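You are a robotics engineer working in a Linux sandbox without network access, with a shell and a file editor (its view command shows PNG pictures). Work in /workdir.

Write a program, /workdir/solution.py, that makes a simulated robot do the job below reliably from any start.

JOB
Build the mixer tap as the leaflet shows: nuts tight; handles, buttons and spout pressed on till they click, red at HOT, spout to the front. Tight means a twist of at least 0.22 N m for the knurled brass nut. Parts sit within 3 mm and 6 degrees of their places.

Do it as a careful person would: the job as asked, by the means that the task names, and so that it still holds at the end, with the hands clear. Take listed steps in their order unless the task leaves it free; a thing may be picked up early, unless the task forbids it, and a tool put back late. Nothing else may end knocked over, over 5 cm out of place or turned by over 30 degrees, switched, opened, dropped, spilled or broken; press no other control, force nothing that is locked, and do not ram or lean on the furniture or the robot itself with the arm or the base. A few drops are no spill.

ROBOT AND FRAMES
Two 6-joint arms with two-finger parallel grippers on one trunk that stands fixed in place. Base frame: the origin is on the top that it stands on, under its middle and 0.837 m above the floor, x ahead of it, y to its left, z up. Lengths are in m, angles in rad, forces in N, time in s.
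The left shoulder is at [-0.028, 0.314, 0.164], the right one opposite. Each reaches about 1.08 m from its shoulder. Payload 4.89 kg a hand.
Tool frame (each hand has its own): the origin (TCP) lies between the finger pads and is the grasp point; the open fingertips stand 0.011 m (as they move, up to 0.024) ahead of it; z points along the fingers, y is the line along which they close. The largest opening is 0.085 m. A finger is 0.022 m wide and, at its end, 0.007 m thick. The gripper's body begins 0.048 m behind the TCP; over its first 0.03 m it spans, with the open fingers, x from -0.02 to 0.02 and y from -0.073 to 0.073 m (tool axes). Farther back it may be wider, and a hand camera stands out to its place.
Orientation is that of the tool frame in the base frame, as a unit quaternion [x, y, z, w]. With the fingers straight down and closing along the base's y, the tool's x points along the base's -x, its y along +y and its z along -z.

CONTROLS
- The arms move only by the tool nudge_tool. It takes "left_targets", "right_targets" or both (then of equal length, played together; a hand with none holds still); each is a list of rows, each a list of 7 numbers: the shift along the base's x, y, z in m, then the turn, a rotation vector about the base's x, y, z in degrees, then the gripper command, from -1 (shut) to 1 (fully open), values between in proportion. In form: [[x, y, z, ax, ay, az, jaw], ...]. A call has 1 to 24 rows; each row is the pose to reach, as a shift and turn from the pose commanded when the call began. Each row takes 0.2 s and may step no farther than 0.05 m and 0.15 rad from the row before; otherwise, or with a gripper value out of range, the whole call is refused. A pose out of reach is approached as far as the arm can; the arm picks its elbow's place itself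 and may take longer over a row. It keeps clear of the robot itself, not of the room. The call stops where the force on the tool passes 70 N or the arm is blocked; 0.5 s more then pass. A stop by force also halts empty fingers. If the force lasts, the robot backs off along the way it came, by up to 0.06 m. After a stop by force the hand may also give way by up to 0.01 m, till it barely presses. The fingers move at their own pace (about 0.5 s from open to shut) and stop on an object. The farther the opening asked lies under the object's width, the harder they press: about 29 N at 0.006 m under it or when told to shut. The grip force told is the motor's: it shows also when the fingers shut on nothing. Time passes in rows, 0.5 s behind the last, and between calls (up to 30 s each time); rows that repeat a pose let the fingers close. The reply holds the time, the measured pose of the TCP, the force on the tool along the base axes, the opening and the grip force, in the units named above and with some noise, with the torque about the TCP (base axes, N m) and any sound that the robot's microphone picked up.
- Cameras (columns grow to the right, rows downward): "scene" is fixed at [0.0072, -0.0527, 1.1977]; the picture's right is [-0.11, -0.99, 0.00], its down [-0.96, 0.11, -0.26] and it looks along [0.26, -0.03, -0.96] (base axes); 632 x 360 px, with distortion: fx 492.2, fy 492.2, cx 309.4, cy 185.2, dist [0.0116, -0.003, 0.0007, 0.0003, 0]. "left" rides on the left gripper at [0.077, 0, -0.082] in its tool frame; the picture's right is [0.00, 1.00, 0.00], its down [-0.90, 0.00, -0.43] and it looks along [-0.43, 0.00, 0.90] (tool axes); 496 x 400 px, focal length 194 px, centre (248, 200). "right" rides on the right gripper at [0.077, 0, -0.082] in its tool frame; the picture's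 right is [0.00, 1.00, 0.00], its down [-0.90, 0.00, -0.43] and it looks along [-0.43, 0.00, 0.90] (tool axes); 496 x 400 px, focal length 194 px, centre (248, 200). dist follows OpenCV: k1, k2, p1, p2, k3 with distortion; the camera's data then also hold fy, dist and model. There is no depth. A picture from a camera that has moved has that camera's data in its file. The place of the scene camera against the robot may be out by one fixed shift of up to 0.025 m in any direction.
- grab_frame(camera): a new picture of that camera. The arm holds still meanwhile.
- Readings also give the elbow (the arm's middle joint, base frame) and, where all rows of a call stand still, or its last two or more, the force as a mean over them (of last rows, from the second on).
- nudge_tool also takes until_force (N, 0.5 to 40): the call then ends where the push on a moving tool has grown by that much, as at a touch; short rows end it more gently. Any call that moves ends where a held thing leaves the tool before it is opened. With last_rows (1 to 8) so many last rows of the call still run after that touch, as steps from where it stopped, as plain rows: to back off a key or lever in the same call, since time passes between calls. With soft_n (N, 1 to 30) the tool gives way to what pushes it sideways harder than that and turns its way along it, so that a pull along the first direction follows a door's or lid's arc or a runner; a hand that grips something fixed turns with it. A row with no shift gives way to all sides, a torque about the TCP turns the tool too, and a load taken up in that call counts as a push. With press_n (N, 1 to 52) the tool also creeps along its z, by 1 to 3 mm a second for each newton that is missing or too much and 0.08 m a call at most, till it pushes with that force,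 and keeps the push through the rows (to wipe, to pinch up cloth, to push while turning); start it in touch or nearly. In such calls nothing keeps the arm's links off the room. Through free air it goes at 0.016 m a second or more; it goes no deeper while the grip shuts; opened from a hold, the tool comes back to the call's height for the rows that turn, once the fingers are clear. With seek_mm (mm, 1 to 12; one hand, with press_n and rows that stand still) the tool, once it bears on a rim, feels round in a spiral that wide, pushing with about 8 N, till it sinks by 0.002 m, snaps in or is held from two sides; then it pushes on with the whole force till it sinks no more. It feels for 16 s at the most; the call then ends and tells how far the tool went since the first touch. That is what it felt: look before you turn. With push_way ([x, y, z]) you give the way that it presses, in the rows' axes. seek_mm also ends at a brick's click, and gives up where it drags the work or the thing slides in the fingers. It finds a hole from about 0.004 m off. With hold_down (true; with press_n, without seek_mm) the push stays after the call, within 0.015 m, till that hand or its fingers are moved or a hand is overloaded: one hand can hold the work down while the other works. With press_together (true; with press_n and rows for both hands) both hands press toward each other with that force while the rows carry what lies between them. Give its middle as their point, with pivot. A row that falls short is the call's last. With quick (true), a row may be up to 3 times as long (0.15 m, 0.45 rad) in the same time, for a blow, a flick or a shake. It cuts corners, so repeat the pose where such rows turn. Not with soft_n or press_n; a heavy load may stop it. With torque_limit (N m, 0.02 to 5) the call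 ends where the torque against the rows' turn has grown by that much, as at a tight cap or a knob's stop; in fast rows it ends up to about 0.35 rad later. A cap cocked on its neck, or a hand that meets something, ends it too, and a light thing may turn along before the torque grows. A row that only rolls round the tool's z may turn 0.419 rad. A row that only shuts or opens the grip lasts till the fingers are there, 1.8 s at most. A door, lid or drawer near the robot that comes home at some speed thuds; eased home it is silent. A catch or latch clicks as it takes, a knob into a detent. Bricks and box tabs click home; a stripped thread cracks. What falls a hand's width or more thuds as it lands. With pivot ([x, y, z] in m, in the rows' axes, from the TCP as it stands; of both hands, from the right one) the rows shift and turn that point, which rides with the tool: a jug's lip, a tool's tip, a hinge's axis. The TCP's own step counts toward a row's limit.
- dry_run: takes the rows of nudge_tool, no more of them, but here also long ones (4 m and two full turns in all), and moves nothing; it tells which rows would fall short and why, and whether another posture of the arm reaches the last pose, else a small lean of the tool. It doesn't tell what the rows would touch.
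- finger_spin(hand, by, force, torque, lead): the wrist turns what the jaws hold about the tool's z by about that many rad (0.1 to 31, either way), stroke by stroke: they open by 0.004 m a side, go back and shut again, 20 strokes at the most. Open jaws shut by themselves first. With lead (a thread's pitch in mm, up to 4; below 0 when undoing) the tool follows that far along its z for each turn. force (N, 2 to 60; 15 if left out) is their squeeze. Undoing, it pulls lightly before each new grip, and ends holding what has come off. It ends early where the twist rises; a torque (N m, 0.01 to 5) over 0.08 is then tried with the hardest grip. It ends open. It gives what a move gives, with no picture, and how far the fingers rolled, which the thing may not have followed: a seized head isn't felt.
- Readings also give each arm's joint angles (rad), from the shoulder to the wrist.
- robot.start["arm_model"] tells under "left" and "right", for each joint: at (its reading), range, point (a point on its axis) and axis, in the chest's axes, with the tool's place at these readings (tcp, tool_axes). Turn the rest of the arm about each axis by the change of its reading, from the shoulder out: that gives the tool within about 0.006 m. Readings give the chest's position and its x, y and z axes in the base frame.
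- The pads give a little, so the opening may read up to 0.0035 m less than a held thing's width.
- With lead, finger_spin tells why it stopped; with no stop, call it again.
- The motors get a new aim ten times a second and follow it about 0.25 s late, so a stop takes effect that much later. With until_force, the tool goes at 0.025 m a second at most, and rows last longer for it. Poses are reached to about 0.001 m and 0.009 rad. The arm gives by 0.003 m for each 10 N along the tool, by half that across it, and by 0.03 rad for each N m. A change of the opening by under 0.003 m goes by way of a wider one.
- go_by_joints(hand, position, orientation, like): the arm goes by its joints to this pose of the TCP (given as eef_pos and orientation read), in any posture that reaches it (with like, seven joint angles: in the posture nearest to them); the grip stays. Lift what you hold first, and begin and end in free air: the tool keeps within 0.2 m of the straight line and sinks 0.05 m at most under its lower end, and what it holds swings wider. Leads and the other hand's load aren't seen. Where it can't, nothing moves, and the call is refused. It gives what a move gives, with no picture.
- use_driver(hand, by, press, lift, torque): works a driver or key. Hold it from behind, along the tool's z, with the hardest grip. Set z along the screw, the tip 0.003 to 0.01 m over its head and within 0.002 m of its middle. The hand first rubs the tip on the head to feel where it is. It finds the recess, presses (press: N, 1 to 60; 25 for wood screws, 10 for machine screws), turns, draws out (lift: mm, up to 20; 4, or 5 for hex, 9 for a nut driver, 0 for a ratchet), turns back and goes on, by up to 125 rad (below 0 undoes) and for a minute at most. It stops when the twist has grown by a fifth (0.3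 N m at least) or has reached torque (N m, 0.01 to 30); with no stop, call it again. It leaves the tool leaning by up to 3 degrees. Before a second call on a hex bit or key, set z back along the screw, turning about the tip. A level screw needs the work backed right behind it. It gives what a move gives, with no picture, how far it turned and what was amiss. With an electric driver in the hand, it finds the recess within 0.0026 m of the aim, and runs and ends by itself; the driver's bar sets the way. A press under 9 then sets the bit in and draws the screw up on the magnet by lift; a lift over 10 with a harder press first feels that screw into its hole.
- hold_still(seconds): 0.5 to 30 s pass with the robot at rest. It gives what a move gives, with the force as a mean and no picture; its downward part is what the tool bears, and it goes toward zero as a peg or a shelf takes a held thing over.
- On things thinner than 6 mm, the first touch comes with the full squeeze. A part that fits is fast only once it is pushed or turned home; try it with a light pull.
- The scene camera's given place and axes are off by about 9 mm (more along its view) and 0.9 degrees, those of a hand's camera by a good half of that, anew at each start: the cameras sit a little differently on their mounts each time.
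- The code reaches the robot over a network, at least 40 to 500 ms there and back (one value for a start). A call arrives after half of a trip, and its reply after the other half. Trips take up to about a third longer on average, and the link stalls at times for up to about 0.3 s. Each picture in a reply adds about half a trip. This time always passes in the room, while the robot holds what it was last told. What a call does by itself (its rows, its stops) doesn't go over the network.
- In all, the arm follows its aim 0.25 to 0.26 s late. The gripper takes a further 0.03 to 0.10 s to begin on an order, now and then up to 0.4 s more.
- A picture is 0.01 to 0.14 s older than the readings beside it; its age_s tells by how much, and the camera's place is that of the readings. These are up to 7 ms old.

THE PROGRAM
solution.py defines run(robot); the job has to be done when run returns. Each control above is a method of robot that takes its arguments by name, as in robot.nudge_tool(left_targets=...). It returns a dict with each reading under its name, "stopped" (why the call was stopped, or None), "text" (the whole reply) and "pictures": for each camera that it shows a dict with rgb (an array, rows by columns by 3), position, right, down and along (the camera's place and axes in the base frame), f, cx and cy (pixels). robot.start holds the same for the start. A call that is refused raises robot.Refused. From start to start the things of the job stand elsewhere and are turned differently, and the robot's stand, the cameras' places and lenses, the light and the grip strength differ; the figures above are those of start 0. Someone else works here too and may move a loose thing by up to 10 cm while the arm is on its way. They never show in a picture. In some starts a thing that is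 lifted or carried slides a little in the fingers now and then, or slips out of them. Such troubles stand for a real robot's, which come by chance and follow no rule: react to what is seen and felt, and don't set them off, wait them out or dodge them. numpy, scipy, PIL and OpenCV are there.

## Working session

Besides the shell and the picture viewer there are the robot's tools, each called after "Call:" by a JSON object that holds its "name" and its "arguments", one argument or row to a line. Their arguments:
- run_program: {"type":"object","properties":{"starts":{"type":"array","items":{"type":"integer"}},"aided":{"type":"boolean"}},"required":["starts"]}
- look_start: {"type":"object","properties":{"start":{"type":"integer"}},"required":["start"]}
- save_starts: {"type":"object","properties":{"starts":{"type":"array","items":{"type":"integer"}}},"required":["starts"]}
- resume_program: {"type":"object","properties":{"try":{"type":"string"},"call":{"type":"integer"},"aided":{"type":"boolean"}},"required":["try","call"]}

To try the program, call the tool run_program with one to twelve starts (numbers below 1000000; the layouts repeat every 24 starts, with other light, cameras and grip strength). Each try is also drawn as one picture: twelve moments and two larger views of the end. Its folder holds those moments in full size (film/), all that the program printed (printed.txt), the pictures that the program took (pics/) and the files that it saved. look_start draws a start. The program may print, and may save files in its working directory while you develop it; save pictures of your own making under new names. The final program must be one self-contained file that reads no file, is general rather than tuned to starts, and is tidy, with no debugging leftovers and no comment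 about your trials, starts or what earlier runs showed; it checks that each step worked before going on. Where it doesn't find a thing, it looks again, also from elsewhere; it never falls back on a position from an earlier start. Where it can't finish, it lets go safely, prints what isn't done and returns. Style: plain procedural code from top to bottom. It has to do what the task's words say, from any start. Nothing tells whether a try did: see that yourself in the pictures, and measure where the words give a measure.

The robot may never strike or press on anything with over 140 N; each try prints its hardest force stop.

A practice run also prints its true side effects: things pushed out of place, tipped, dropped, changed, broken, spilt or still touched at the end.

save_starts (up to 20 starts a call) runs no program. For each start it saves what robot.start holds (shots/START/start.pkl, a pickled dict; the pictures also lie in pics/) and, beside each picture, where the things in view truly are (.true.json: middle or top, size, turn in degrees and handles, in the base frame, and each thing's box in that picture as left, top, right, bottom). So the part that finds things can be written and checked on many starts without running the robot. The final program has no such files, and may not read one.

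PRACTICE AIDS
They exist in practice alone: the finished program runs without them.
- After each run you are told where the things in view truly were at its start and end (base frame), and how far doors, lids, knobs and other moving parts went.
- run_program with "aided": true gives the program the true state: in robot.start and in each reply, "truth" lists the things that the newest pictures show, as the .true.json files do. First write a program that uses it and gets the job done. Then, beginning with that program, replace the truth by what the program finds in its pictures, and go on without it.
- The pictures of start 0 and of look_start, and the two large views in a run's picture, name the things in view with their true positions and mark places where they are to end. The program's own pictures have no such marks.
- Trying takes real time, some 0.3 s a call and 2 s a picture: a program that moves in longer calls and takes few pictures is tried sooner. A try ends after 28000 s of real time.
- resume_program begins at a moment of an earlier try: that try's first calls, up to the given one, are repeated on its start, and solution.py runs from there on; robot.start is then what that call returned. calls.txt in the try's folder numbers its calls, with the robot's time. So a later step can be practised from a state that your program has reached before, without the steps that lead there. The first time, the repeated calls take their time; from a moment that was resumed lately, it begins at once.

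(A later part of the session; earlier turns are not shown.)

```bash
cd /workdir; grep grab_frame runs/043_start1095/calls.txt | awk '$1>860 && $1<1160' | tr '\n' ';'; echo; ls runs/043_start1095/pics | grep png | sort -n | awk -F_ '$1>860 && $1<1165' | tr '\n' ' '; cat build.sh; ls
```

```text
862 1857.2 s grab_frame;865 1863.3 s grab_frame;868 1869.4 s grab_frame;872 1877.7 s grab_frame;875 1882.0 s grab_frame;885 1902.0 s grab_frame;899 1929.5 s grab_frame;905 1948.6 s grab_frame;918 1974.5 s grab_frame;927 1992.0 s grab_frame;939 2014.2 s grab_frame;954 2045.4 s grab_frame;959 2058.9 s grab_frame;962 2065.4 s grab_frame;965 2071.9 s grab_frame;969 2110.5 s grab_frame;985 2139.8 s grab_frame;988 2145.8 s grab_frame;991 2151.9 s grab_frame;996 2165.2 s grab_frame;999 2178.8 s grab_frame;1010 2203.5 s grab_frame;1137 2450.2 s grab_frame;1140 2453.9 s grab_frame;1145 2467.1 s grab_frame;1148 2473.0 s grab_frame;1151 2479.1 s grab_frame;1156 2522.3 s grab_frame;1159 2528.8 s grab_frame;
872_right.png 875_right.png 886_right.png 900_right.png 906_left.png 926_left.png 929_left.png 932_left.png 936_left.png 939_left.png 949_left.png 963_left.png 970_right.png 983_right.png 992_right.png 1004_right.png 1020_right.png 1025_right.png 1028_right.png 1031_right.png 1035_right.png 1051_right.png 1055_right.png 1058_right.png 1063_right.png 1066_right.png 1077_right.png #!/bin/bash
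# ./build.sh [dev]
cat src/[a-z]_*.py > solution.py
if [ "$1" = dev ]; then cat devtail.py >> solution.py; fi
python3 -m py_compile solution.py && wc -l solution.py
__pycache__
build.sh
cache
calib.py
dev.py
dev0.py
devtail.py
e1.py
e2.py
e3.py
e4.py
e5.py
e6.py
e7.py
e8.py
e9.py
ed41.py
ev.sh
evs.sh
explib.py
fake.py
flow.py
geo.py
hs.py
hs2.py
kin.py
layouts.pkl
layouts.py
lg.sh
mc.py
mk.sh
moved.py
old
p40.py
p41.py
par.sh
pics
pops.py
prep.py
quick.py
rate.py
raw.sh
rect.py
rest.py
runs
sheet.py
shots
slips.py
sm.sh
solution.py
src
start0
state.py
sub.py
t1.py
t10.py
t11.py
t12.py
t13.py
t14.py
t15.py
t16.py
t17.py
t18.py
t19.py
t2.py
t20.py
t21.py
t22.py
t23.py
t24.py
t25.py
t26.py
t27.py
t28.py
t29.py
t3.py
t30.py
t31.py
t32.py
t33.py
t34.py
t4.py
t40.py
t41.py
t42.py
t43.py
t44.py
t45.py
t46.py
t47.py
t5.py
t50.py
t51.py
t52.py
t53.py
t54.py
t55.py
t56.py
t57.py
t58.py
t59.py
t6.py
t60.py
t61.py
t62.py
t63.py
t64.py
t65.py
t66.py
t67.py
t7.py
t70.py
t71.py
t72.py
t73.py
t74.py
t75.py
t76.py
t77.py
t8.py
t80.py
t81.py
t82.py
t83.py
t84.py
t85.py
t86.py
t87.py
t88.py
t89.py
t9.py
t90.py
t91.py
t92.py
t93.py
t94.py
t95.py
t96.py
t97.py
t98.py
t99.py
t_cal.py
tl.sh
track.py
truthlist.py
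tt.sh
v
wall.py
x1.py
x2.py
x3.py
x4.py
```

```bash
cd /workdir; cat src/b_robot.py src/c_kit.py src/g_fit.py
```

```text
# ---------------------------------------------------------------- the robot's build

SIDE = {"left": -1, "right": 1}
UPPER_ARM, FOREARM, WRIST_OUT, WRIST_ACROSS, HAND_LENGTH = 0.425, 0.392, 0.1, 0.134, 0.242
JOINT_LOW, JOINT_HIGH = np.array([[-2.94, -1.6, 0.35, -1.1, 0.35, -3.0], [2.94, 1.9, 2.73, 4.7, 2.8, 3.0]])
FULL_OPENING = 0.085
PAD_HALF_WIDTH = 0.011


def other(hand):
    return HANDS[hand == "left"]


def arm_base(hand):
    return np.array([0.06, -0.42 * SIDE[hand], 0.164])


def arm_chain(hand, joints):
    """The places of an arm's joints, from its foot to the TCP, and the tool's axes."""
    side, (swing, shoulder, elbow, wrist, bend, roll) = SIDE[hand], np.moveaxis(joints, -1, 0)[..., None]
    ahead = heading(side * swing[..., 0])
    across = side * np.cross(UP, ahead)
    slope = shoulder + elbow - wrist
    out, below = np.cos(slope) * ahead - np.sin(slope) * UP, -np.sin(slope) * ahead - np.cos(slope) * UP
    z = np.sin(bend) * below + np.cos(bend) * across
    x = -np.cos(roll) * out - side * np.sin(roll) * np.cross(z, out)
    links = [arm_base(hand) + 0 * ahead, 0.138 * across, UPPER_ARM * (np.sin(shoulder) * ahead + np.cos(shoulder) * UP),
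             -0.131 * across, FOREARM * (np.sin(shoulder + elbow) * ahead + np.cos(shoulder + elbow) * UP),
             0.127 * across, WRIST_OUT * out, HAND_LENGTH * z]
    return np.cumsum(np.stack(links, -2), -2), np.stack([x, np.cross(z, x), z], -1)


def tool_pose(hand, joints):
    chain, tool = arm_chain(hand, joints)
    return chain[..., -1, :], tool


def joints_for(hand, tcp, tool):
    """Joint angles, elbow up, for these tool poses; not a number where the arm can't take the pose."""
    side, z = SIDE[hand], tool[..., 2]
    wrist = tcp - HAND_LENGTH * z - arm_base(hand)
    with np.errstate(invalid="ignore"):
        swing = wrap(bearing(wrist) - side * np.arcsin(WRIST_ACROSS / length(level(wrist))))
        ahead = heading(swing)
        across = side * np.cross(UP, ahead)
        below = unit(z - dot(z, across)[..., None] * across)
        out = side * np.cross(below, across)
        reach = wrist - WRIST_OUT * out
        far, high = dot(reach, ahead), reach[..., 2]
        elbow = np.arccos((far ** 2 + high ** 2 - UPPER_ARM ** 2 - FOREARM ** 2) / (2 * UPPER_ARM * FOREARM))
    shoulder = np.arctan2(far, high) - np.arctan2(FOREARM * np.sin(elbow), UPPER_ARM + FOREARM * np.cos(elbow))
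    slope = np.arctan2(-out[..., 2], dot(out, ahead))
    roll = np.arctan2(-side * dot(tool[..., 0], np.cross(z, out)), -dot(tool[..., 0], out))
    joints = np.stack([side * swing, shoulder, elbow, wrap(shoulder + elbow - slope - 1.8) + 1.8,
                       np.arctan2(dot(z, below), dot(z, across)), roll + 0 * swing], -1)
    return np.where(((joints > JOINT_LOW) & (joints < JOINT_HIGH)).all(-1, keepdims=True), joints, np.nan)


def tip_reach(width):
    """How far the fingertips stand ahead of the TCP at this opening."""
    return 0.024 - 0.0565 + np.sqrt(0.0565 ** 2 - (width / 2 - 0.0065) ** 2)


def hand_boxes(width):
    """Low and high corners, in the tool frame, of boxes round the hand's +y half: six of the gripper, three behind."""
    half, tip = width / 2 / MM, tip_reach(width) / MM
    boxes = np.array([(-11, 11, half, half + 7, tip - 38, tip), (-10, 10, half + 7, half + 13, tip - 42, tip - 6),
                      (-14, 14, half, half + 22, tip - 52, tip - 39), (-18, 18, half * 0.8, half + 33, tip - 66, tip - 46),
                      (-19, 19, half * 0.4, min(half + 45, 73), -95, tip - 66), (-20, 20, 0, 30, -100, -49),
                      (-58, -32, 0, 18, -122, -79), (60, 102, 0, 17, -117, -80), (36, 70, 0, 8, -122, -99)]) * MM
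    return boxes[:, 0::2], boxes[:, 1::2]


def hand_corners(width):
    low, high = hand_boxes(width)
    corners = np.concatenate([low + (high - low) * pick for pick in itertools.product((0, 0.5, 1), (0, 1), (0, 1))])
    return np.concatenate([corners, corners * [1, -1, 1]])


# Balls along the arm: the link of the chain, how far along it, the radius.
ARM_BALLS = np.array([(link, along, radius) for link, first, last, count, radius in
                      [(0, 0, 1.15, 4, 0.064), (1, 0.12, 1, 9, 0.058), (2, -0.15, 1, 3, 0.06), (3, 0.12, 1, 9, 0.046),
                       (4, -0.1, 1.1, 4, 0.046), (5, -0.2, 1.1, 4, 0.046), (6, -0.05, 0.52, 6, 0.042)]
                      for along in np.linspace(first, last, count)])
INNER_ARM, WRIST = ARM_BALLS[:, 0] < 2, ARM_BALLS[:, 0] > 3


def arm_balls(chain):
    link = ARM_BALLS[:, 0].astype(int)
    return chain[..., link, :] + ARM_BALLS[:, 1:2] * (chain[..., link + 1, :] - chain[..., link, :])


def with_radius(points, radius):
    return np.concatenate([points, np.broadcast_to(radius, points.shape[:-1])[..., None]], -1)


def trunk_balls():
    """The arms' feet and the camera's pole between them, as rows of x, y, z and radius."""
    feet = [(*arm_base(hand)[:2], z, r) for hand in HANDS for z, r in ((0, 0.088), (0.035, 0.086), (0.07, 0.08), (0.115, 0.078))]
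    pole = [(0.02, 0, z, 0.072) for z in (0.01, 0.05, 0.09)] + [(-0.025, 0, z, 0.02) for z in np.arange(0.15, 0.7, 0.025)]
    return np.array(feet + pole)


def gap_to_boxes(points, low, high):
    """Distances from points (..., 3) to boxes; below zero inside."""
    beyond = np.maximum(low - points[..., None, :], points[..., None, :] - high)
    return length(np.maximum(beyond, 0)) + np.minimum(beyond.max(-1), 0)


def hand_gap(tcp, tool, width, balls):
    """For each tool pose, the least distance from the hand's boxes to the balls (x, y, z, radius)."""
    local = np.einsum("nmi,nij->nmj", balls[..., :3] - tcp[:, None], tool)
    local[..., 1] = abs(local[..., 1])
    pose, ball = np.nonzero(length(local - [0.02, 0, -0.055]) - balls[..., 3] < 0.135)
    low, high = hand_boxes(width)
    gaps = np.full(len(tcp), 0.03)
    radii = np.broadcast_to(balls[..., 3], local.shape[:2])[pose, ball]
    np.minimum.at(gaps, pose, gap_to_boxes(local[pose, ball], low, high).min(-1, initial=1) - radii)
    return gaps


def ball_gap(centres, radii, balls):
    """For each set of centres (n, m, 3), the least distance from its balls to the other balls."""
    if not len(balls):
        return np.ones(len(centres))
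    gaps = (cdist(centres.reshape(-1, 3), balls[:, :3]) - balls[:, 3]).min(1)
    return (gaps.reshape(centres.shape[:2]) - radii).min(1)


def robot_gap(hand, joints, width, other_joints):
    """For each posture, the room to spare between the arm and itself, the trunk and the other arm."""
    chain, tool = arm_chain(hand, joints)
    balls, radii = arm_balls(chain), ARM_BALLS[:, 2]
    other_chain, other_tool = arm_chain(other(hand), other_joints)
    other_hand = other_chain[-1] + hand_corners(FULL_OPENING)[::2] @ other_tool.T
    fixed = np.vstack([trunk_balls(), with_radius(arm_balls(other_chain), radii + 0.016), with_radius(other_hand, 0.03)])
    folded = length(balls[:, WRIST, None] - balls[:, None, INNER_ARM]) - radii[WRIST, None] - radii[INNER_ARM] - 0.02
    outer = ARM_BALLS[:, 0] > 1
    return np.min([ball_gap(balls[:, outer], radii[outer], fixed), folded.min((1, 2)), hand_gap(chain[:, -1], tool, width, fixed) - 0.01,
                   hand_gap(chain[:, -1], tool, width, with_radius(balls, radii + 0.022)[:, ~WRIST])], 0)


# ---------------------------------------------------------------- the kit

def shape(pieces=(), loops=(), rods=(), slab=None, studs=(), bore=((-1, 0),)):
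    """A shape from measures in mm, its foot at the origin.

    pieces: convex round bodies as (radius, height) from below; loops: further edges that show; rods: (end, end, radius);
    slab: half length, half width and height of a flat base; studs: (x, y, radius, top) of what stands on it;
    bore: its hollow as (radius, height) from below.
    """
    balls = [with_radius(ring(r, z, int(r + 3)), 0.0) for piece in pieces for r, z in spread(piece, 8)]
    balls += [with_radius(spread([a, b], r), r) for a, b, r in rods]
    balls += [with_radius(ring(r, z, int(r + 3)) + [x, y, 0], 0.0) for x, y, r, top in studs for z in np.arange(top, 12, -8)]
    if slab:
        rim = np.array([(1, 1, 1), (-1, 1, 1), (-1, -1, 1), (1, -1, 1), (1, 1, 1)]) * slab
        loops, balls = [spread(rim, 10)[:-1], *loops], balls + [with_radius(spread(rim, 6), 0.0)]
    balls = np.vstack(balls) * MM
    low, high = (balls[:, :3] - balls[:, 3:]).min(0), (balls[:, :3] + balls[:, 3:]).max(0)
    return SimpleNamespace(pieces=[np.array(piece) * MM for piece in pieces], loops=[loop * MM for loop in loops],
                           rods=[(np.array(a) * MM, np.array(b) * MM, r * MM) for a, b, r in rods], slab=slab and np.array(slab) * MM,
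                           bore=np.array(bore) * MM, balls=balls, middle=(low + high) / 2, height=high[2],
                           size=(length(balls[:, :3] - (low + high) / 2) + balls[:, 3]).max())


FOOT = [[(9, 0), (9, 8)], [(12.5, 8), (12.5, 10.5)]]
SWAN_NECK = [(0, 0, 30)] + [(52 - 52 * np.cos(a), 0, 63 + 52 * np.sin(a)) for a in np.linspace(0, np.pi, 9)] + [(104, 0, 56)]
CROSS = [EX, EY, -EX, -EY]
BUTTON = shape([[(8.8, 0), (8.8, 8.5), (7.8, 10)]], [ring(4.3, 0)])
PEDESTALS = np.array([(-97.5, 119 - 60 * k, 19) for k in range(5)])
SHAPES = {
    "seal": shape([[(8.6, 0), (9, 0.6), (9, 5.4), (8.6, 6)]], [ring(3.8, 6), ring(3.8, 0)]),
    "riser": shape(FOOT + [[(7.5, 10.5), (7.5, 102)]], [ring(7.5, 102)]),
    "cartridge": shape(FOOT + [[(8.9, 10.5), (8.9, 26), (8.3, 26.6)], [(3.9, 26.6), (3.9, 52), (3.2, 52.6)]]),
    "nut": shape([[(18, 0), (18, 14.3), (17.3, 15)]], [ring(17.7, 14.7), ring(10, 15), ring(10, 12), ring(13.7, 0), ring(17.7, 0)],
                 bore=[(13.7, 11.9), (9.8, 12)]),
    "cover": shape([[(22, 0), (22, 17), (21, 23), (18, 28), (13, 32.5), (8, 34)]], [ring(4.7, 34), ring(21.5, 0)],
                   bore=[(20.5, 17), (16.5, 28), (4.7, 33)]),
    "handle": shape([[(9, 0), (9, 22), (8, 23)], [(3.5, 23), (3.5, 29)]], [ring(8.9, 0), ring(4.6, 0)],
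                    rods=[(way * a + 17 * UP, way * 22.5 + 17 * UP, r) for way in CROSS for a, r in ((10, 3.7), (22.45, 5.8))]),
    "red button": BUTTON,
    "blue button": BUTTON,
    "spring": shape([[(12, 0), (12, 60)]], [ring(9, 60), ring(9, 0)]),
    "collar": shape([[(14, 0), (14, 10)]], [ring(14, 10), ring(14, 0), ring(8.5, 10), ring(8.5, 0)], bore=[(8.5, 0)]),
    "spout": shape([[(12, 0), (12, 24)]], [ring(10, z) + 104 * EX for z in (35, 54)],
                   [(a, b, 8) for a, b in zip(SWAN_NECK, SWAN_NECK[1:])] + [((104, 0, 41), (104, 0, 50), 10)]),
    "socket": shape([[(25, 14), (25, 16.5), (22, 20)], [(22, 20), (22, 43.6)], [(13, 45.5), (13, 56)]],
                    [ring(22, 43.6), ring(13, 56), ring(10.3, 56)]),
    "plate": shape(slab=(120, 55, 12), loops=[ring(8.5, 12) + [x, -38, 0] for x in (-90, 90)],
                   rods=[((18 * k, 0, 28), (58 * k, 0, 28), 12) for k in (-1, 1)]),
    "tray": shape(slab=(128.5, 149, 10), studs=[(x, y, r, top + pin) for x, y, top in PEDESTALS for r, pin in ((6, 0), (3, 6))]
                  + [(97.5, y, 13, 16) for y in (123, 73, 24)] + [(32.5, y, 15, 13) for y in (114, 38)] + [(32.5, y, 3.5, 26) for y in (-36, -115)]
                  + [(-32.5, y, 10, 13) for y in (118, 56, -7, -64)] + [(-32.5, -123, 8, 28), (97.5, -28, 7, 30), (97.5, -132, 8, 44)]),
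}
SOCKET_SPACING, RED_DOT, BLUE_DOT = 0.076, np.array([-0.09, -0.038, 0]), np.array([0.09, -0.038, 0])


def thing(kind, origin, axes=np.eye(3)):
    return SimpleNamespace(kind=kind, shape=SHAPES[kind], origin=np.asarray(origin, float), axes=axes)


def shifted(part, shift, spin=np.eye(3), pivot=np.zeros(3)):
    return thing(part.kind, pivot + shift + spin @ (part.origin - pivot), spin @ part.axes)


def upended(part):
    return shifted(part, np.zeros(3), turn(part.axes[:, 0] * np.pi), middle_of(part))


def without(parts, part):
    return [each for each in parts if each is not part]


def middle_of(part):
    return part.origin + part.axes @ part.shape.middle


def balls_of(parts):
    return np.vstack([np.zeros((0, 4))] + [with_radius(p.origin + p.shape.balls[:, :3] @ p.axes.T, p.shape.balls[:, 3]) for p in parts])


def inside(form, points, skin):
    """Which points, in a shape's own frame, lie deeper than the skin in it."""
    radii, found = np.hypot(points[..., 0], points[..., 1]), np.zeros(points.shape[:-1], bool)
    for piece in form.pieces:
        found |= radii < np.interp(points[..., 2], piece[:, 1], piece[:, 0], left=0, right=0) - skin
    found &= radii > np.interp(points[..., 2], form.bore[:, 1], form.bore[:, 0]) + skin
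    for a, b, radius in form.rods:
        along = np.clip((points - a) @ (b - a) / dot(b - a, b - a), 0, 1)
        found |= length(points - a - along[..., None] * (b - a)) < radius - skin
    return found


# ---------------------------------------------------------------- fitting outlines to pictures

def hidden_by(part, points, eye):
    """Which points the part hides from the eye."""
    way, size = unit(eye - points), part.shape.size
    passing = dot(middle_of(part) - points, way)
    near = (length(points + way * passing[:, None] - middle_of(part)) < size) & (passing > -size)
    hidden = np.zeros(len(points), bool)
    if near.any() and part.kind != "tray":
        steps = np.maximum(passing[near, None] + np.arange(-size, size, 0.001 + size / 40), 0.0015)
        march = points[near, None] + way[near, None] * steps[..., None]
        hidden[near] = inside(part.shape, (march - part.origin) @ part.axes, 0.6 * MM).any(1)
    return hidden


def edge_lines(view, part):
    """The lines in space along which a part may show an edge in this view."""
    lines = []
    for piece in part.shape.pieces:
        points = part.origin + (piece[:, None, :1] * ring(1, 0) + piece[:, None, 1:] * UP).reshape(-1, 3) @ part.axes.T
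        hull = cv2.convexHull(project(view, points).astype(np.float32), returnPoints=False)[:, 0]
        lines.append(points[[*hull, hull[0]]])
    lines += [part.origin + np.vstack([loop, loop[:1]]) @ part.axes.T for loop in part.shape.loops]
    for a, b, radius in part.shape.rods:
        a, b = part.origin + part.axes @ a, part.origin + part.axes @ b
        sight = unit((a + b) / 2 - view.place)
        if length(b - a) < MM:
            lines.append(a + ring(radius, 0, 24)[[*range(24), 0]] @ frame_about(sight).T)
        else:
            lines += [np.array([a, b]) + side * radius * unit(np.cross(sight, b - a)) for side in (1, -1)]
    return lines


def outline(view, parts, others=(), rough=False):
    """Points on the edges that the parts show in this view, with the edges' normals in the picture; if rough, also some hidden ones."""
    points, steps = [], []
    for line in (line for part in parts for line in edge_lines(view, part)):
        way = np.concatenate([[0], np.cumsum(length(np.diff(project(view, line), axis=0)))])
        at = np.linspace(0, way[-1], int(np.clip(way[-1] / 2.5, min(len(line), 8), 90)) + 1)
        even = np.column_stack([np.interp(at, way, column) for column in line.T])
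        points.append((even[1:] + even[:-1]) / 2)
        steps.append(np.diff(even, axis=0))
    points, steps = np.vstack(points), np.vstack(steps)
    keep = np.ones(len(points), bool) if rough else in_sight(view, points)
    for part in [] if rough and parts[0].shape.rods else [*parts, *others]:
        keep[keep] = ~hidden_by(part, points[keep], view.place)
    along = unit(project(view, points + steps / 2) - project(view, points - steps / 2))
    return points[keep], along[keep, ::-1] * [1, -1]


def edge_evidence(views, parts, others, pivot, reach):
    """How clearly an edge shows at each offset (px) from each outline point, and how a shift or turn moves the point."""
    offsets = np.arange(-reach, reach + 0.1, 0.5)
    others = [part for part in others if length(middle_of(part) - pivot) < parts[0].shape.size + part.shape.size + 0.06]
    profiles, slopes = [np.zeros((0, len(offsets)))], [np.zeros((0, 6))]
    for view in views:
        points, normals = outline(view, parts, [*others, *view.held])
        if len(points):
            pixels = project(view, points)
            across = pixels[:, None] + normals[:, None] * offsets[:, None]
            du, dv, nu, nv = sample(view.du, across), sample(view.dv, across), normals[:, :1, None], normals[:, 1:, None]
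            profiles.append(np.maximum(length(du * nu + dv * nv) - 1.5 * length(dv * nu - du * nv), 0))
            shift = np.column_stack([dot(project(view, points + way * 1e-4) - pixels, normals) * 1e4 for way in np.eye(3)])
            slopes.append(np.column_stack([shift, np.cross(points - pivot, shift)]))
    return offsets, np.vstack(profiles), np.vstack(slopes)


def slide(views, parts, ways, reach, others=()):
    """The parts, shifted along the ways by up to the reach to where their outlines lie best on edges."""
    pivot = middle_of(parts[0])
    scale = views[0].f / min(length(view.place - pivot) for view in views)
    steps = np.linspace(-reach, reach, 2 * int(np.clip(reach * scale * 1.3, 2, 14 if len(ways) < 3 else 6)) + 1)
    shifts = np.array(list(itertools.product(steps, repeat=len(ways)))) @ np.array(ways)
    offsets, profiles, slopes = edge_evidence(views, parts, others, pivot, np.ceil(1.7 * reach * scale) + 2)
    if len(profiles) < 12:
        return parts
    index = np.clip(np.rint((shifts @ slopes[:, :3].T - offsets[0]) * 2).astype(int), 0, len(offsets) - 1)
    scores = (profiles / (profiles + 0.05))[np.arange(len(profiles)), index].mean(1)
    return [shifted(part, shifts[scores.argmax()]) for part in parts]


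def fit(views, parts, ways, hinges=(), others=(), blurs=(1.5, 1.0, 0.7), about=None):
    """The parts, moved as one along the ways and about the hinges till their outlines lie on edges, and how well they do."""
    freedoms = np.array([[*way * MM, 0, 0, 0] for way in ways] + [[0, 0, 0, *hinge * 0.03] for hinge in hinges]).reshape(-1, 6)
    for blur in blurs:
        pivot = middle_of(parts[0]) if about is None else about
        offsets, profiles, slopes = edge_evidence(views, parts, others, pivot, np.ceil(3 * blur) + 1)
        if len(profiles) < 12:
            return parts, 0.0
        slopes, amount = slopes @ freedoms.T, np.zeros(len(freedoms))
        weights = (profiles / (profiles.max(1, keepdims=True) + 0.03)) ** 2
        for _ in range(12):
            pull = weights * np.exp(-0.5 * ((offsets - (slopes @ amount)[:, None]) / blur) ** 2)
            amount = np.linalg.solve(slopes.T @ (slopes * pull.sum(1)[:, None]) + 0.02 * np.eye(len(amount)), slopes.T @ (pull @ offsets))
        twist = amount @ freedoms
        parts = [shifted(part, twist[:3], turn(twist[3:]), pivot) for part in parts]
    clarity = (profiles * (abs(offsets - (slopes @ amount)[:, None]) <= 0.75)).max(1)
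    return parts, (clarity / (clarity + 0.05)).mean()
```

```bash
cd /workdir; python3 - <<'E'
from PIL import Image, ImageDraw
import os
d='runs/043_start1095/pics'
fs=sorted([f for f in os.listdir(d) if f.endswith('png')],key=lambda f:int(f.split('_')[0]))
sel=[f for f in fs if 960<=int(f.split('_')[0])<=1225]
print(sel)
sel=sel[-20:]
W=Image.new('RGB',(496*4,400*5))
for i,f in enumerate(sel):
    im=Image.open(d+'/'+f).convert('RGB'); ImageDraw.Draw(im).text((4,4),f,fill=(255,255,0))
    W.paste(im,(496*(i%4),400*(i//4)))
W.save('v/s1095.png')
E
```

```text
['963_left.png', '970_right.png', '983_right.png', '992_right.png', '1004_right.png', '1020_right.png', '1025_right.png', '1028_right.png', '1031_right.png', '1035_right.png', '1051_right.png', '1055_right.png', '1058_right.png', '1063_right.png', '1066_right.png', '1077_right.png', '1206_right.png', '1209_right.png', '1214_right.png', '1217_right.png', '1220_right.png']
```

View /workdir/v/s1095.png

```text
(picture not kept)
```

```bash
cd /workdir; python3 - <<'E'
from PIL import Image
a=Image.open('runs/043_start1082/film.png').crop((0,600,1280,1000)); b=Image.open('runs/043_start1083/film.png').crop((0,600,1280,1000))
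import os
W=Image.new('RGB',(1280+496,800)); W.paste(a,(0,0)); W.paste(b,(0,400))
for k,s in enumerate((1082,1083)):
    d=f'runs/043_start{s}/pics'
    fs=sorted([f for f in os.listdir(d) if f.endswith('png')],key=lambda f:int(f.split('_')[0]))
    W.paste(Image.open(d+'/'+fs[-1]).convert('RGB'),(1280,400*k))
W.save('v/e8283.png')
E
cat devtail.py; cat src/f_cam.py; cat runs/043_start1095/pics/983_right.json
```

```text
# ---- development only
import pickle, time as _time
np.set_printoptions(precision=4, suppress=True, linewidth=200)
_D = dict(n=0, score=0, calls=0, t0=_time.time())
def log(*a):
    with open('log.txt', 'a') as f: print('[%d %.0fs]' % (_D['calls'], now.reading['clock']), *a, file=f)
_call = call; _LIMIT = 2600; _INJECT = False
_T = Trouble
class Trouble(Exception):
    def __init__(s, *a): Exception.__init__(s, *a); log('TROUBLE', *a)
def call(name, **kw):
    if now.reading['clock'] > _LIMIT: raise SystemError('time is up')
    r = _call(name, **kw); _D['calls'] += 1; _D['last'] = r
    h = kw.get('hand') or kw.get('camera') or ('left' if 'left_targets' in kw else 'right')
    if name == 'grab_frame' or kw.get('seconds') == 0.5: return r
    opt = {k: v for k, v in kw.items() if not k.endswith('_targets')}
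    extra = {k: str(v)[:260] for k, v in r.items() if not k.startswith(('left_', 'right_', 'chest', 'head ', 'left joints', 'right joints')) and k not in ('text', 'clock', 'truth', 'pictures') and v is not None}
    extra = {k: v for k, v in extra.items() if not k.startswith('stopped in')}
    if 'stopped' in extra: extra['stopped'] = extra['stopped'].replace("the force on the tool changed by as much as was asked; the commanded pose now lies on the row's line, as far along as the tool got", 'touch')
    if 'reach' in r['text'] or name == 'dry_run': extra['text'] = ' | '.join(l for l in r['text'].split('\n') if 'reach' in l)[:300]
    R = now.reading
    log('   .', name[:5], h, len(kw.get(h + '_targets', [])), opt or '', np.round(np.array(R[h + '_eef_pos']) * 1000, 1), 'F', R[h + '_wrist_force'], 'w', R[h + '_grip_width'], ('foot %s' % _mm(held_part(h).origin - min((level(p.origin) for p in now.tap[1:4]), key=lambda o: length(o - held_part(h).origin))) if now.load and ('until_force' in kw or 'press_n' in kw) else ''), 'T %.2f' % R[h + '_torque'][2] if _D.get('tight') else '', extra or '')
    return r
_take_view = take_view
def take_view(hand):
    v = _take_view(hand); r = _D['last']; _D['n'] += 1
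    d = dict(r['pictures'][hand]); d['truth'] = r.get('truth'); d['read'] = {k: x for k, x in now.reading.items() if k not in ('pictures', 'truth')}
    d['mount'] = now.mount.get(hand); d['robot'] = v.robot; d['held'] = [(p.kind, p.origin, p.axes) for p in v.held]
    d['tint'] = dict(now.tint); d['leaflet'] = now.leaflet; d['ntap'] = len(now.tap); d['mounts'] = dict(now.mount)
    d['things'] = [(p.kind, p.origin, p.axes) for p in things()]
    v.name = f"s{_D['n']:03d}_{hand}"; v.truth = d['truth']
    pickle.dump(d, open(v.name + '.pkl', 'wb')); log('   view', v.name)
    return v
_KIND={'orange seal':'seal','valve cartridge':'cartridge','bell cover':'cover','riser pipe':'riser','coil spring':'spring','black collar':'collar','knurled brass nut':'nut','cross handle':'handle','swan neck':'spout','mixer body':'plate'}
def _mm(v): return np.round(np.array(v) / MM, 1)
def _truth(p, views=None):
    T = [t for t in (sum((v.truth or [] for v in views), []) if views else _D.get('truth')) or [] if _KIND.get(t['name'], t['name']) == p.kind]
    if not T: return ''
    t = min(T, key=lambda t: length(middle_of(p) - t['centre']))
    return 'TRUTH-est %s tilt %s yaw %s' % (_mm(t['centre'] - middle_of(p)), t['tilt'], t['yaw'])
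def _wrap(name, before=None, after=None):
    f = globals()[name]
    def g(*a, **k):
        m = before(*a, **k) if before else None
        r = f(*a, **k)
        if after: after(r, m, *a, **k)
        return r
    globals()[name] = g
_wrap('check_seated', after=lambda r, m, k, s: log('PLACED', k, _truth(fitted(k, s))))
_wrap('shows_seated', after=lambda r, m, v, k, s: log('shows_seated', r, k, len(v), 'score %.2f' % _D['score'], 'dz %.1f' % ((_D['fit'][0].origin[2] - fitted(k, s).origin[2]) / MM), 'col %.2f' % _D.get('col', 0)))
_wrap('press_home', before=lambda h, o: log('press_home'))
_wrap('topple_seal', before=lambda h, t, w: log('TOPPLE', w))
_wrap('shifted_load', after=lambda r, m, v: r and log('SHIFTED', _mm(r.origin - now.load.origin), np.round(turn_between(now.load.axes, r.axes) / DEG, 1)))
_wrap('twist_on', after=lambda r, m, h, a: log('   twist %.2f' % r))
_wrap('set_down', before=lambda h, t, o: log('SET DOWN', now.load.kind, _mm(t)))
_wrap('take_view', after=lambda r, m, h: _D.update(truth=r.truth))
_wrap('fit_part', before=lambda k, s: log('=====', k, s))
_wrap('tighten', before=lambda s: (_D.update(tight=1), log('===== tighten', s)), after=lambda r, m, s: _D.update(tight=0))
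_wrap('views_round', before=lambda p: log('LOOK ROUND', _mm(p)))
_wrap('survey', before=lambda *a: log('SURVEY'), after=lambda r, m, *a: log('surveyed'))
def _brief(p): return (p.kind, *np.round(middle_of(p) / MM).astype(int).tolist(), int(tilt_of(p.axes) / DEG))
_wrap('find_parts', after=lambda r, m, v, k, c, w: len(now.loose) + len(now.tap) > 21 - c and log('found', len(v), [('%.2f' % s, *_brief(p), _truth(p, v)) for s, p in r[:3]]))
_wrap('take_stock', after=lambda r, m, v, b, p=None: log('stock', [_brief(p) for p in now.loose + now.tap[:1]], 'missing', [k for k in RESTS if missing(k)]) or p is not None and now.loose and log('nearest', *[(_brief(q), _truth(q, v)) for q in [min(now.loose, key=lambda q: length(level(middle_of(q) - p)))]]))
_wrap('take', before=lambda p: log('plan', p.grip[0], p.hand, 'lean %.0f' % (p.grip[1] / DEG), _mm(p.grip[2:]), 'open %.0f' % (p.opening / MM), 'tilt %.0f' % (tilt_of(p.part.axes) / DEG), _mm(p.part.origin), 'world %.0f' % (np.arcsin(-p.tool[2, 0]) / DEG), '%.0f' % (np.arcsin(-p.last_tool[2, 0]) / DEG), 'seat' if p.to_seat else ('RELAY', _mm(p.last_tcp))), after=lambda r, m, p: log('load', _mm(now.load.origin), now.load.axes[:, 2], 'w %.1f' % (width_of(p.hand) / MM)))
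_wrap('perched', after=lambda r, m, v, k, s: log('PERCHED', r and (_brief(r), _truth(r, v))))
_wrap('put_aside', before=lambda h: log('PUT ASIDE'))
_wrap('refit_tray', before=lambda v: now.tray, after=lambda r, m, v: (not r or m is not now.tray) and log('TRAY', r, _mm(now.tray.origin - m.origin)))
_wrap('fit', after=lambda r, m, *a, **k: _D.update(score=r[1], fit=r[0]))
_wrap('colour_match', after=lambda r, m, v, p: _D.update(col=r) or len(v) == 1 and log('  colour %.2f score %.2f' % (r, _D['score']), p.kind))
_wrap('look_closer', after=lambda r, m, h, p: log('closer', _mm(r.origin - p.part.origin), _truth(r)))
_wrap('refit_load', before=lambda v: now.load, after=lambda r, m, v: log('refit_load', r, _mm(now.load.origin - m.origin), 'turn', np.round(turn_between(m.axes, now.load.axes) / DEG, 1), _truth(held_part(v.hand))))
_wrap('refit_tap', before=lambda v: now.tap[0], after=lambda r, m, v: log('refit_tap %.2f' % _D['score'], _mm(now.tap[0].origin - m.origin), '%.2f' % (turn_between(m.axes, now.tap[0].axes)[2] / DEG)))
_wrap('guide_at', after=lambda r, m, v, s: log('guide %.2f' % _D['score'], r.kind, 'top-socket', _mm(level(r.origin + r.axes[:, 2] * r.shape.height - now.tap[s].origin)), _truth(r), 'sealshows %s' % seal_shows([v], now.tap[s]) if r.kind == 'socket' and not fitted('nut', s) else ''))
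_wrap('lower_onto', after=lambda r, m, h, t, g, s: log('seated foot', _mm(held_part(h).origin - level(now.tap[s].origin)), 'clicked', now.clicked))
_wrap('plan_turning', after=lambda r, m, n: log('turning', r[0], 'lean %.0f' % (np.arcsin(-r[2][0][2, 0]) / DEG), len(r[1]) * 10 - 10))
_look_again = look_again
def _guard(name):
    f = globals()[name]
    def g(*a):
        import traceback
        try: return f(*a)
        except (ArithmeticError, LookupError, ValueError, cv2.error): log('Error CAUGHT', traceback.format_exc()); raise
    globals()[name] = g
for _n in ('do_step', 'free_hand', 'look_for_lost', 'survey'): _guard(_n)
_wrap('drag', before=lambda p: log('DRAG', _brief(p.part), _mm(p.shift)))
_ODDS = {'seal': .05, 'cartridge': .2, 'riser': .3, 'nut': .08, 'cover': .15, 'handle': .22, 'red button': .25, 'blue button': .2, 'spring': .4, 'collar': .3, 'spout': .5}
_play = play
def play(hand, path, **o):
    if now.load and _D.get('inject') and not o and len(path) > 6 and now.plan.to_seat:
        _D['inject'] = False; k = int(_D['rng'].integers(1, min(len(path) - 2, 16)))
        rows = rows_for(hand, path[:k + 2])
        for row in rows[hand + '_targets'][k:]: row[6] = (width_of(hand) + 0.012) / 0.085 * 2 - 1
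        log('INJECT', now.load.kind, _mm(path[k][0] + path[k][1] @ now.load.origin)); call('nudge_tool', **rows); now.aim[hand] = path[k + 1]
        path = [path[k + 1]] * 2
    return _play(hand, path, **o)
def _arm(k, s):
    if 'rng' not in _D: _D['rng'] = np.random.default_rng(int(abs(now.mount['left']).sum() * 1e4))
    if _D.get('armed') != (k, s): _D['armed'] = (k, s); _D['inject'] = _INJECT and _D['rng'].random() < _ODDS[k]
_wrap('fit_part', before=_arm)
_centre = centre_stem; _SHARE = 1
def centre_stem(hand):
    if _D['centre']: log('centre_stem'); _centre(hand); log('centred')
def _pre(s): _D['centre'] = bool(_D['rng'].random() < _SHARE); log('CENTRE', _D['centre'])
_wrap('plan_turning', after=lambda r, m, n: _D.update(turning=r))
def _ecc(r, m, s):
    if s == 2: return
    hand, tcps, tools = _D['turning']; foot = fitted('nut', s).origin; out = []; c = foot + 0.014 * UP
    come_down(hand, foot + tcps[0], tools[0])
    def feel():
        set_jaw(hand, 0); tcp, tool = pose_of(hand); o = []
        for k in (1, -1):
            play(hand, [(tcp + k * 0.0011 * tool[:, 1], tool)] * 3); p, R = pose_of(hand)
            o += [dot(p - c, R[:, 1]) / MM, dot(force_on(hand), R[:, 1])]
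        play(hand, [(tcp, tool)]); set_jaw(hand, 0.0444); return o
    for a in (0, min((len(tcps) - 1) * 10, 90)):
        if a: play(hand, [(foot + turn(-UP * x * DEG) @ tcps[0], turn(-UP * x * DEG) @ tools[0]) for x in np.linspace(0, a, 13)[1:]])
        start = now.aim[hand]; n = feel(); play(hand, [(start[0] + 0.0155 * UP, start[1])] * 2); t = feel(); play(hand, [start] * 2)
        log('FEEL', s, a, 'nut', np.round(n, 2), 'stem', np.round(t, 2)); out.append((t[0] + t[2] - n[0] - n[2]) / 2)
    log('ECC', s, _D['centre'], np.round(out, 2), '%.2f' % length(np.array(out))); lift_clear(hand)
_wrap('tighten', before=_pre, after=_ecc)
_run = run
def run(robot):
    import traceback
    try: _run(robot); log('END')
    except Exception: log(traceback.format_exc()); print('CRASH')


# ---------------------------------------------------------------- pictures

CAMERA_PLACE, CAMERA_AXES = np.array([0.077, 0, -0.082]), turn(EY * -25.5 * DEG) @ turn(UP * np.pi / 2)
# The edges that show on a finger, in mm from the middle of its pad's tip.
FINGER_EDGES = [[(-11, 0.1, -12), (-11, 0.1, -34)], [(11, 1.55, -8), (11, 1.55, -32)], [(8, 0.8, 0.35), (8, 5, 0.35)]]


def make_view(hand, picture, tcp, tool, width, robot_balls):
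    """A hand camera's picture with its colour planes, their slopes and the hand's pose."""
    logs = cv2.GaussianBlur(np.log(picture["rgb"].astype(np.float32) + 10), (0, 0), 0.6)
    red, green, blue = cv2.split(logs)
    planes = cv2.merge([(red + green + blue) / 3, 1.5 * (red - green), 1.5 * (green - blue)])
    place, axes = tcp + tool @ CAMERA_PLACE, tool @ CAMERA_AXES
    return SimpleNamespace(planes=planes, du=cv2.Sobel(planes, -1, 1, 0, scale=1 / 8), dv=cv2.Sobel(planes, -1, 0, 1, scale=1 / 8),
                           f=picture["f"], centre=np.array([picture["cx"], picture["cy"]]) - 0.5, given=(place, axes),
                           place=place, axes=axes, tcp=tcp, tool=tool, width=width, robot=robot_balls, hand=hand,
                           held=[], cells=None, edges=None)


def correct_view(view, mount):
    place, axes = view.given
    view.place, view.axes = place + axes @ mount[:3] * MM, axes @ turn(mount[3:] * DEG)
    return view


def project(view, points):
    local = (points - view.place) @ view.axes
    return view.centre + view.f * local[..., :2] / np.maximum(local[..., 2:], 0.01)


def rays(view, pixels):
    flat = (pixels - view.centre) / view.f
    return np.concatenate([flat, np.ones_like(flat[..., :1])], -1) @ view.axes.T


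def sample(image, pixels):
    grid = pixels.reshape(-1, pixels.shape[-2], 2).astype(np.float32)
    values = cv2.remap(image, grid, None, cv2.INTER_LINEAR, borderMode=cv2.BORDER_REPLICATE)
    return values.reshape(pixels.shape[:-1] + image.shape[2:])


def in_sight(view, points, margin=MM):
    """Which points lie in the picture and are not hidden by the robot."""
    pixels = project(view, points)
    clear = ((pixels > 2) & (pixels < np.array(view.planes.shape[1::-1]) - 3)).all(-1)
    eye, way = (view.place - view.tcp) @ view.tool, (points - view.place) @ view.tool + 1e-9
    low, high = (corners[:6] for corners in hand_boxes(view.width))
    for mirror in ([1, 1, 1], [1, -1, 1]):
        a, b = (((corners * mirror - eye) / way[..., None, :]) for corners in (low - margin, high + margin))
        enter, leave = np.minimum(a, b).max(-1), np.maximum(a, b).min(-1)
        clear &= ~((enter < leave) & (enter < 1) & (leave > 0)).any(-1)
    centres, radii = view.robot[:, :3] - view.place, view.robot[:, 3]
    passing = unit(points - view.place) @ centres.T
    hit = (dot(centres, centres) - passing ** 2 < radii ** 2) & (passing > 0) & (passing < length(points - view.place)[..., None])
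    return clear & ~hit.any(-1)


def keypoints(view):
    grey = view.planes[..., 0]
    grey = np.clip(128 + 170 * (grey - cv2.GaussianBlur(grey, (0, 0), 12)), 0, 255).astype(np.uint8)
    points, marks = cv2.SIFT_create(2000, contrastThreshold=0.02, enable_precise_upscale=True).detectAndCompute(grey, None)
    pixels = np.array([p.pt for p in points])
    keep = in_sight(view, view.place + rays(view, pixels), 0.006)
    flat = np.column_stack([(pixels - view.centre) / view.f, np.ones(len(pixels))])
    return flat[keep], np.sqrt(marks / marks.sum(1, keepdims=True))[keep]


def finger_edges(views, mount):
    """Points on the edges of the open fingers as the first view has them, the pixels where they show, and the edges' normals."""
    view, width = correct_view(views[0], mount), np.mean([view.width for view in views])
    lines = [(spread(line, 2) * MM + [0, width / 2, tip_reach(width)]) * [1, side, 1] for line in FINGER_EDGES for side in (1, -1)]
    lines = [view.tcp + line @ view.tool.T for line in lines]
    normals = np.vstack([unit(np.gradient(project(view, line), axis=0))[:, ::-1] * [1, -1] for line in lines])
    points, offsets = np.vstack(lines), np.arange(-3, 3.1, 0.25)
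    grey = np.exp(np.median([view.planes[..., 0] for view in views], 0))
    across = project(view, points)[:, None] + normals[:, None] * offsets[:, None]
    weights = (sample(grey, across + normals[:, None] / 2) - sample(grey, across - normals[:, None] / 2)) ** 4 + 1e-9
    return points, project(view, points) + normals * (weights @ offsets / weights.sum(1))[:, None], normals


def calibrate(views):
    """How a hand camera really sits (mm, degrees), by the room and the open fingers; and the points matched."""
    found = [keypoints(view) for view in views]
    pairs = [(i, j, found[i][0][a.queryIdx], found[j][0][a.trainIdx])
             for i, j in itertools.combinations(range(len(views)), 2)
             for a, b in cv2.BFMatcher().knnMatch(found[i][1], found[j][1], k=2) if a.distance < 0.8 * b.distance]
    first, second, flat_a, flat_b = (np.array(column) for column in zip(*pairs))
    places, axes = (np.array([view.given[k] for view in views]) for k in (0, 1))

    def meet(mount):
        """How far (px) the two rays of each match miss each other, where they meet, how far off, and px per m of depth."""
        eyes, looks = places + axes @ mount[:3] * MM, axes @ turn(mount[3:] * DEG)
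        a, b = np.einsum("nij,nj->ni", looks[first], flat_a), np.einsum("nij,nj->ni", looks[second], flat_b)
        base, normal = eyes[second] - eyes[first], np.cross(a, b)
        s, t = (dot(np.cross(base, way), normal) / dot(normal, normal) for way in (b, a))
        points, scale = (eyes[first] + a * s[:, None] + eyes[second] + b * t[:, None]) / 2, views[0].f / np.hypot(s, t)
        return dot(base, unit(normal)) * scale, points, np.minimum(s, t), length(normal) * scale

    def misfit(mount, good, on_top):
        gaps, points, _, parallax = meet(mount)
        return np.concatenate([gaps[good], 0.7 * (points[:, 2] * parallax)[on_top], mount[:3] * 0.02, mount[3:] * 0.1,
                               2 * dot(project(correct_view(views[0], mount), on_fingers) - shown, normals)])

    mount, on_fingers, shown, normals = np.zeros(6), np.zeros((0, 3)), np.zeros((0, 2)), np.zeros((0, 2))
    for gate, soft in ((15, 4), (4, 1), (1.5, 0.3), (1.5, 0.5), (1, 0.3)):
        gaps, points, depth, parallax = meet(mount)
        good = (abs(gaps) < gate) & (depth > 0.07) & (depth < 0.7) & (points[:, 2] > -0.03)
        on_top = good & (points[:, 0] < 0.13) & (abs(points[:, 2]) < 0.004) & (gate < 2)
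        mount = least_squares(misfit, mount, loss="cauchy", f_scale=soft, args=(good, on_top)).x
        if gate < 2:
            on_fingers, shown, normals = finger_edges(views, mount)
    gaps, points, depth, parallax = meet(mount)
    return mount, points[good & (abs(gaps) < 0.5) & (parallax > 120)]


def take_view(hand):
    call("hold_still", seconds=0.5)
    picture = call("grab_frame", camera=hand)["pictures"][hand]
    arms = [with_radius(arm_balls(arm_chain(side, joints_of(side))[0]), ARM_BALLS[:, 2] - 0.004) for side in (hand, other(hand))]
    robot_balls = np.vstack([arms[0][~WRIST], arms[1], trunk_balls()[:11] - [0, 0, 0, 0.016]])
    view = correct_view(make_view(hand, picture, *pose_of(hand), width_of(hand), robot_balls), now.mount[hand])
    view.held = [held_part(hand)] if now.load else []
    return view
{"position": [0.2412, -0.124, 0.3265], "right": [0.1339, 0.991, 0.0031], "down": [0.8942, -0.1221, 0.4307], "along": [0.4272, -0.0549, -0.9025], "f": 193.5, "cx": 248.0, "cy": 200.0, "age_s": 0.045}
```

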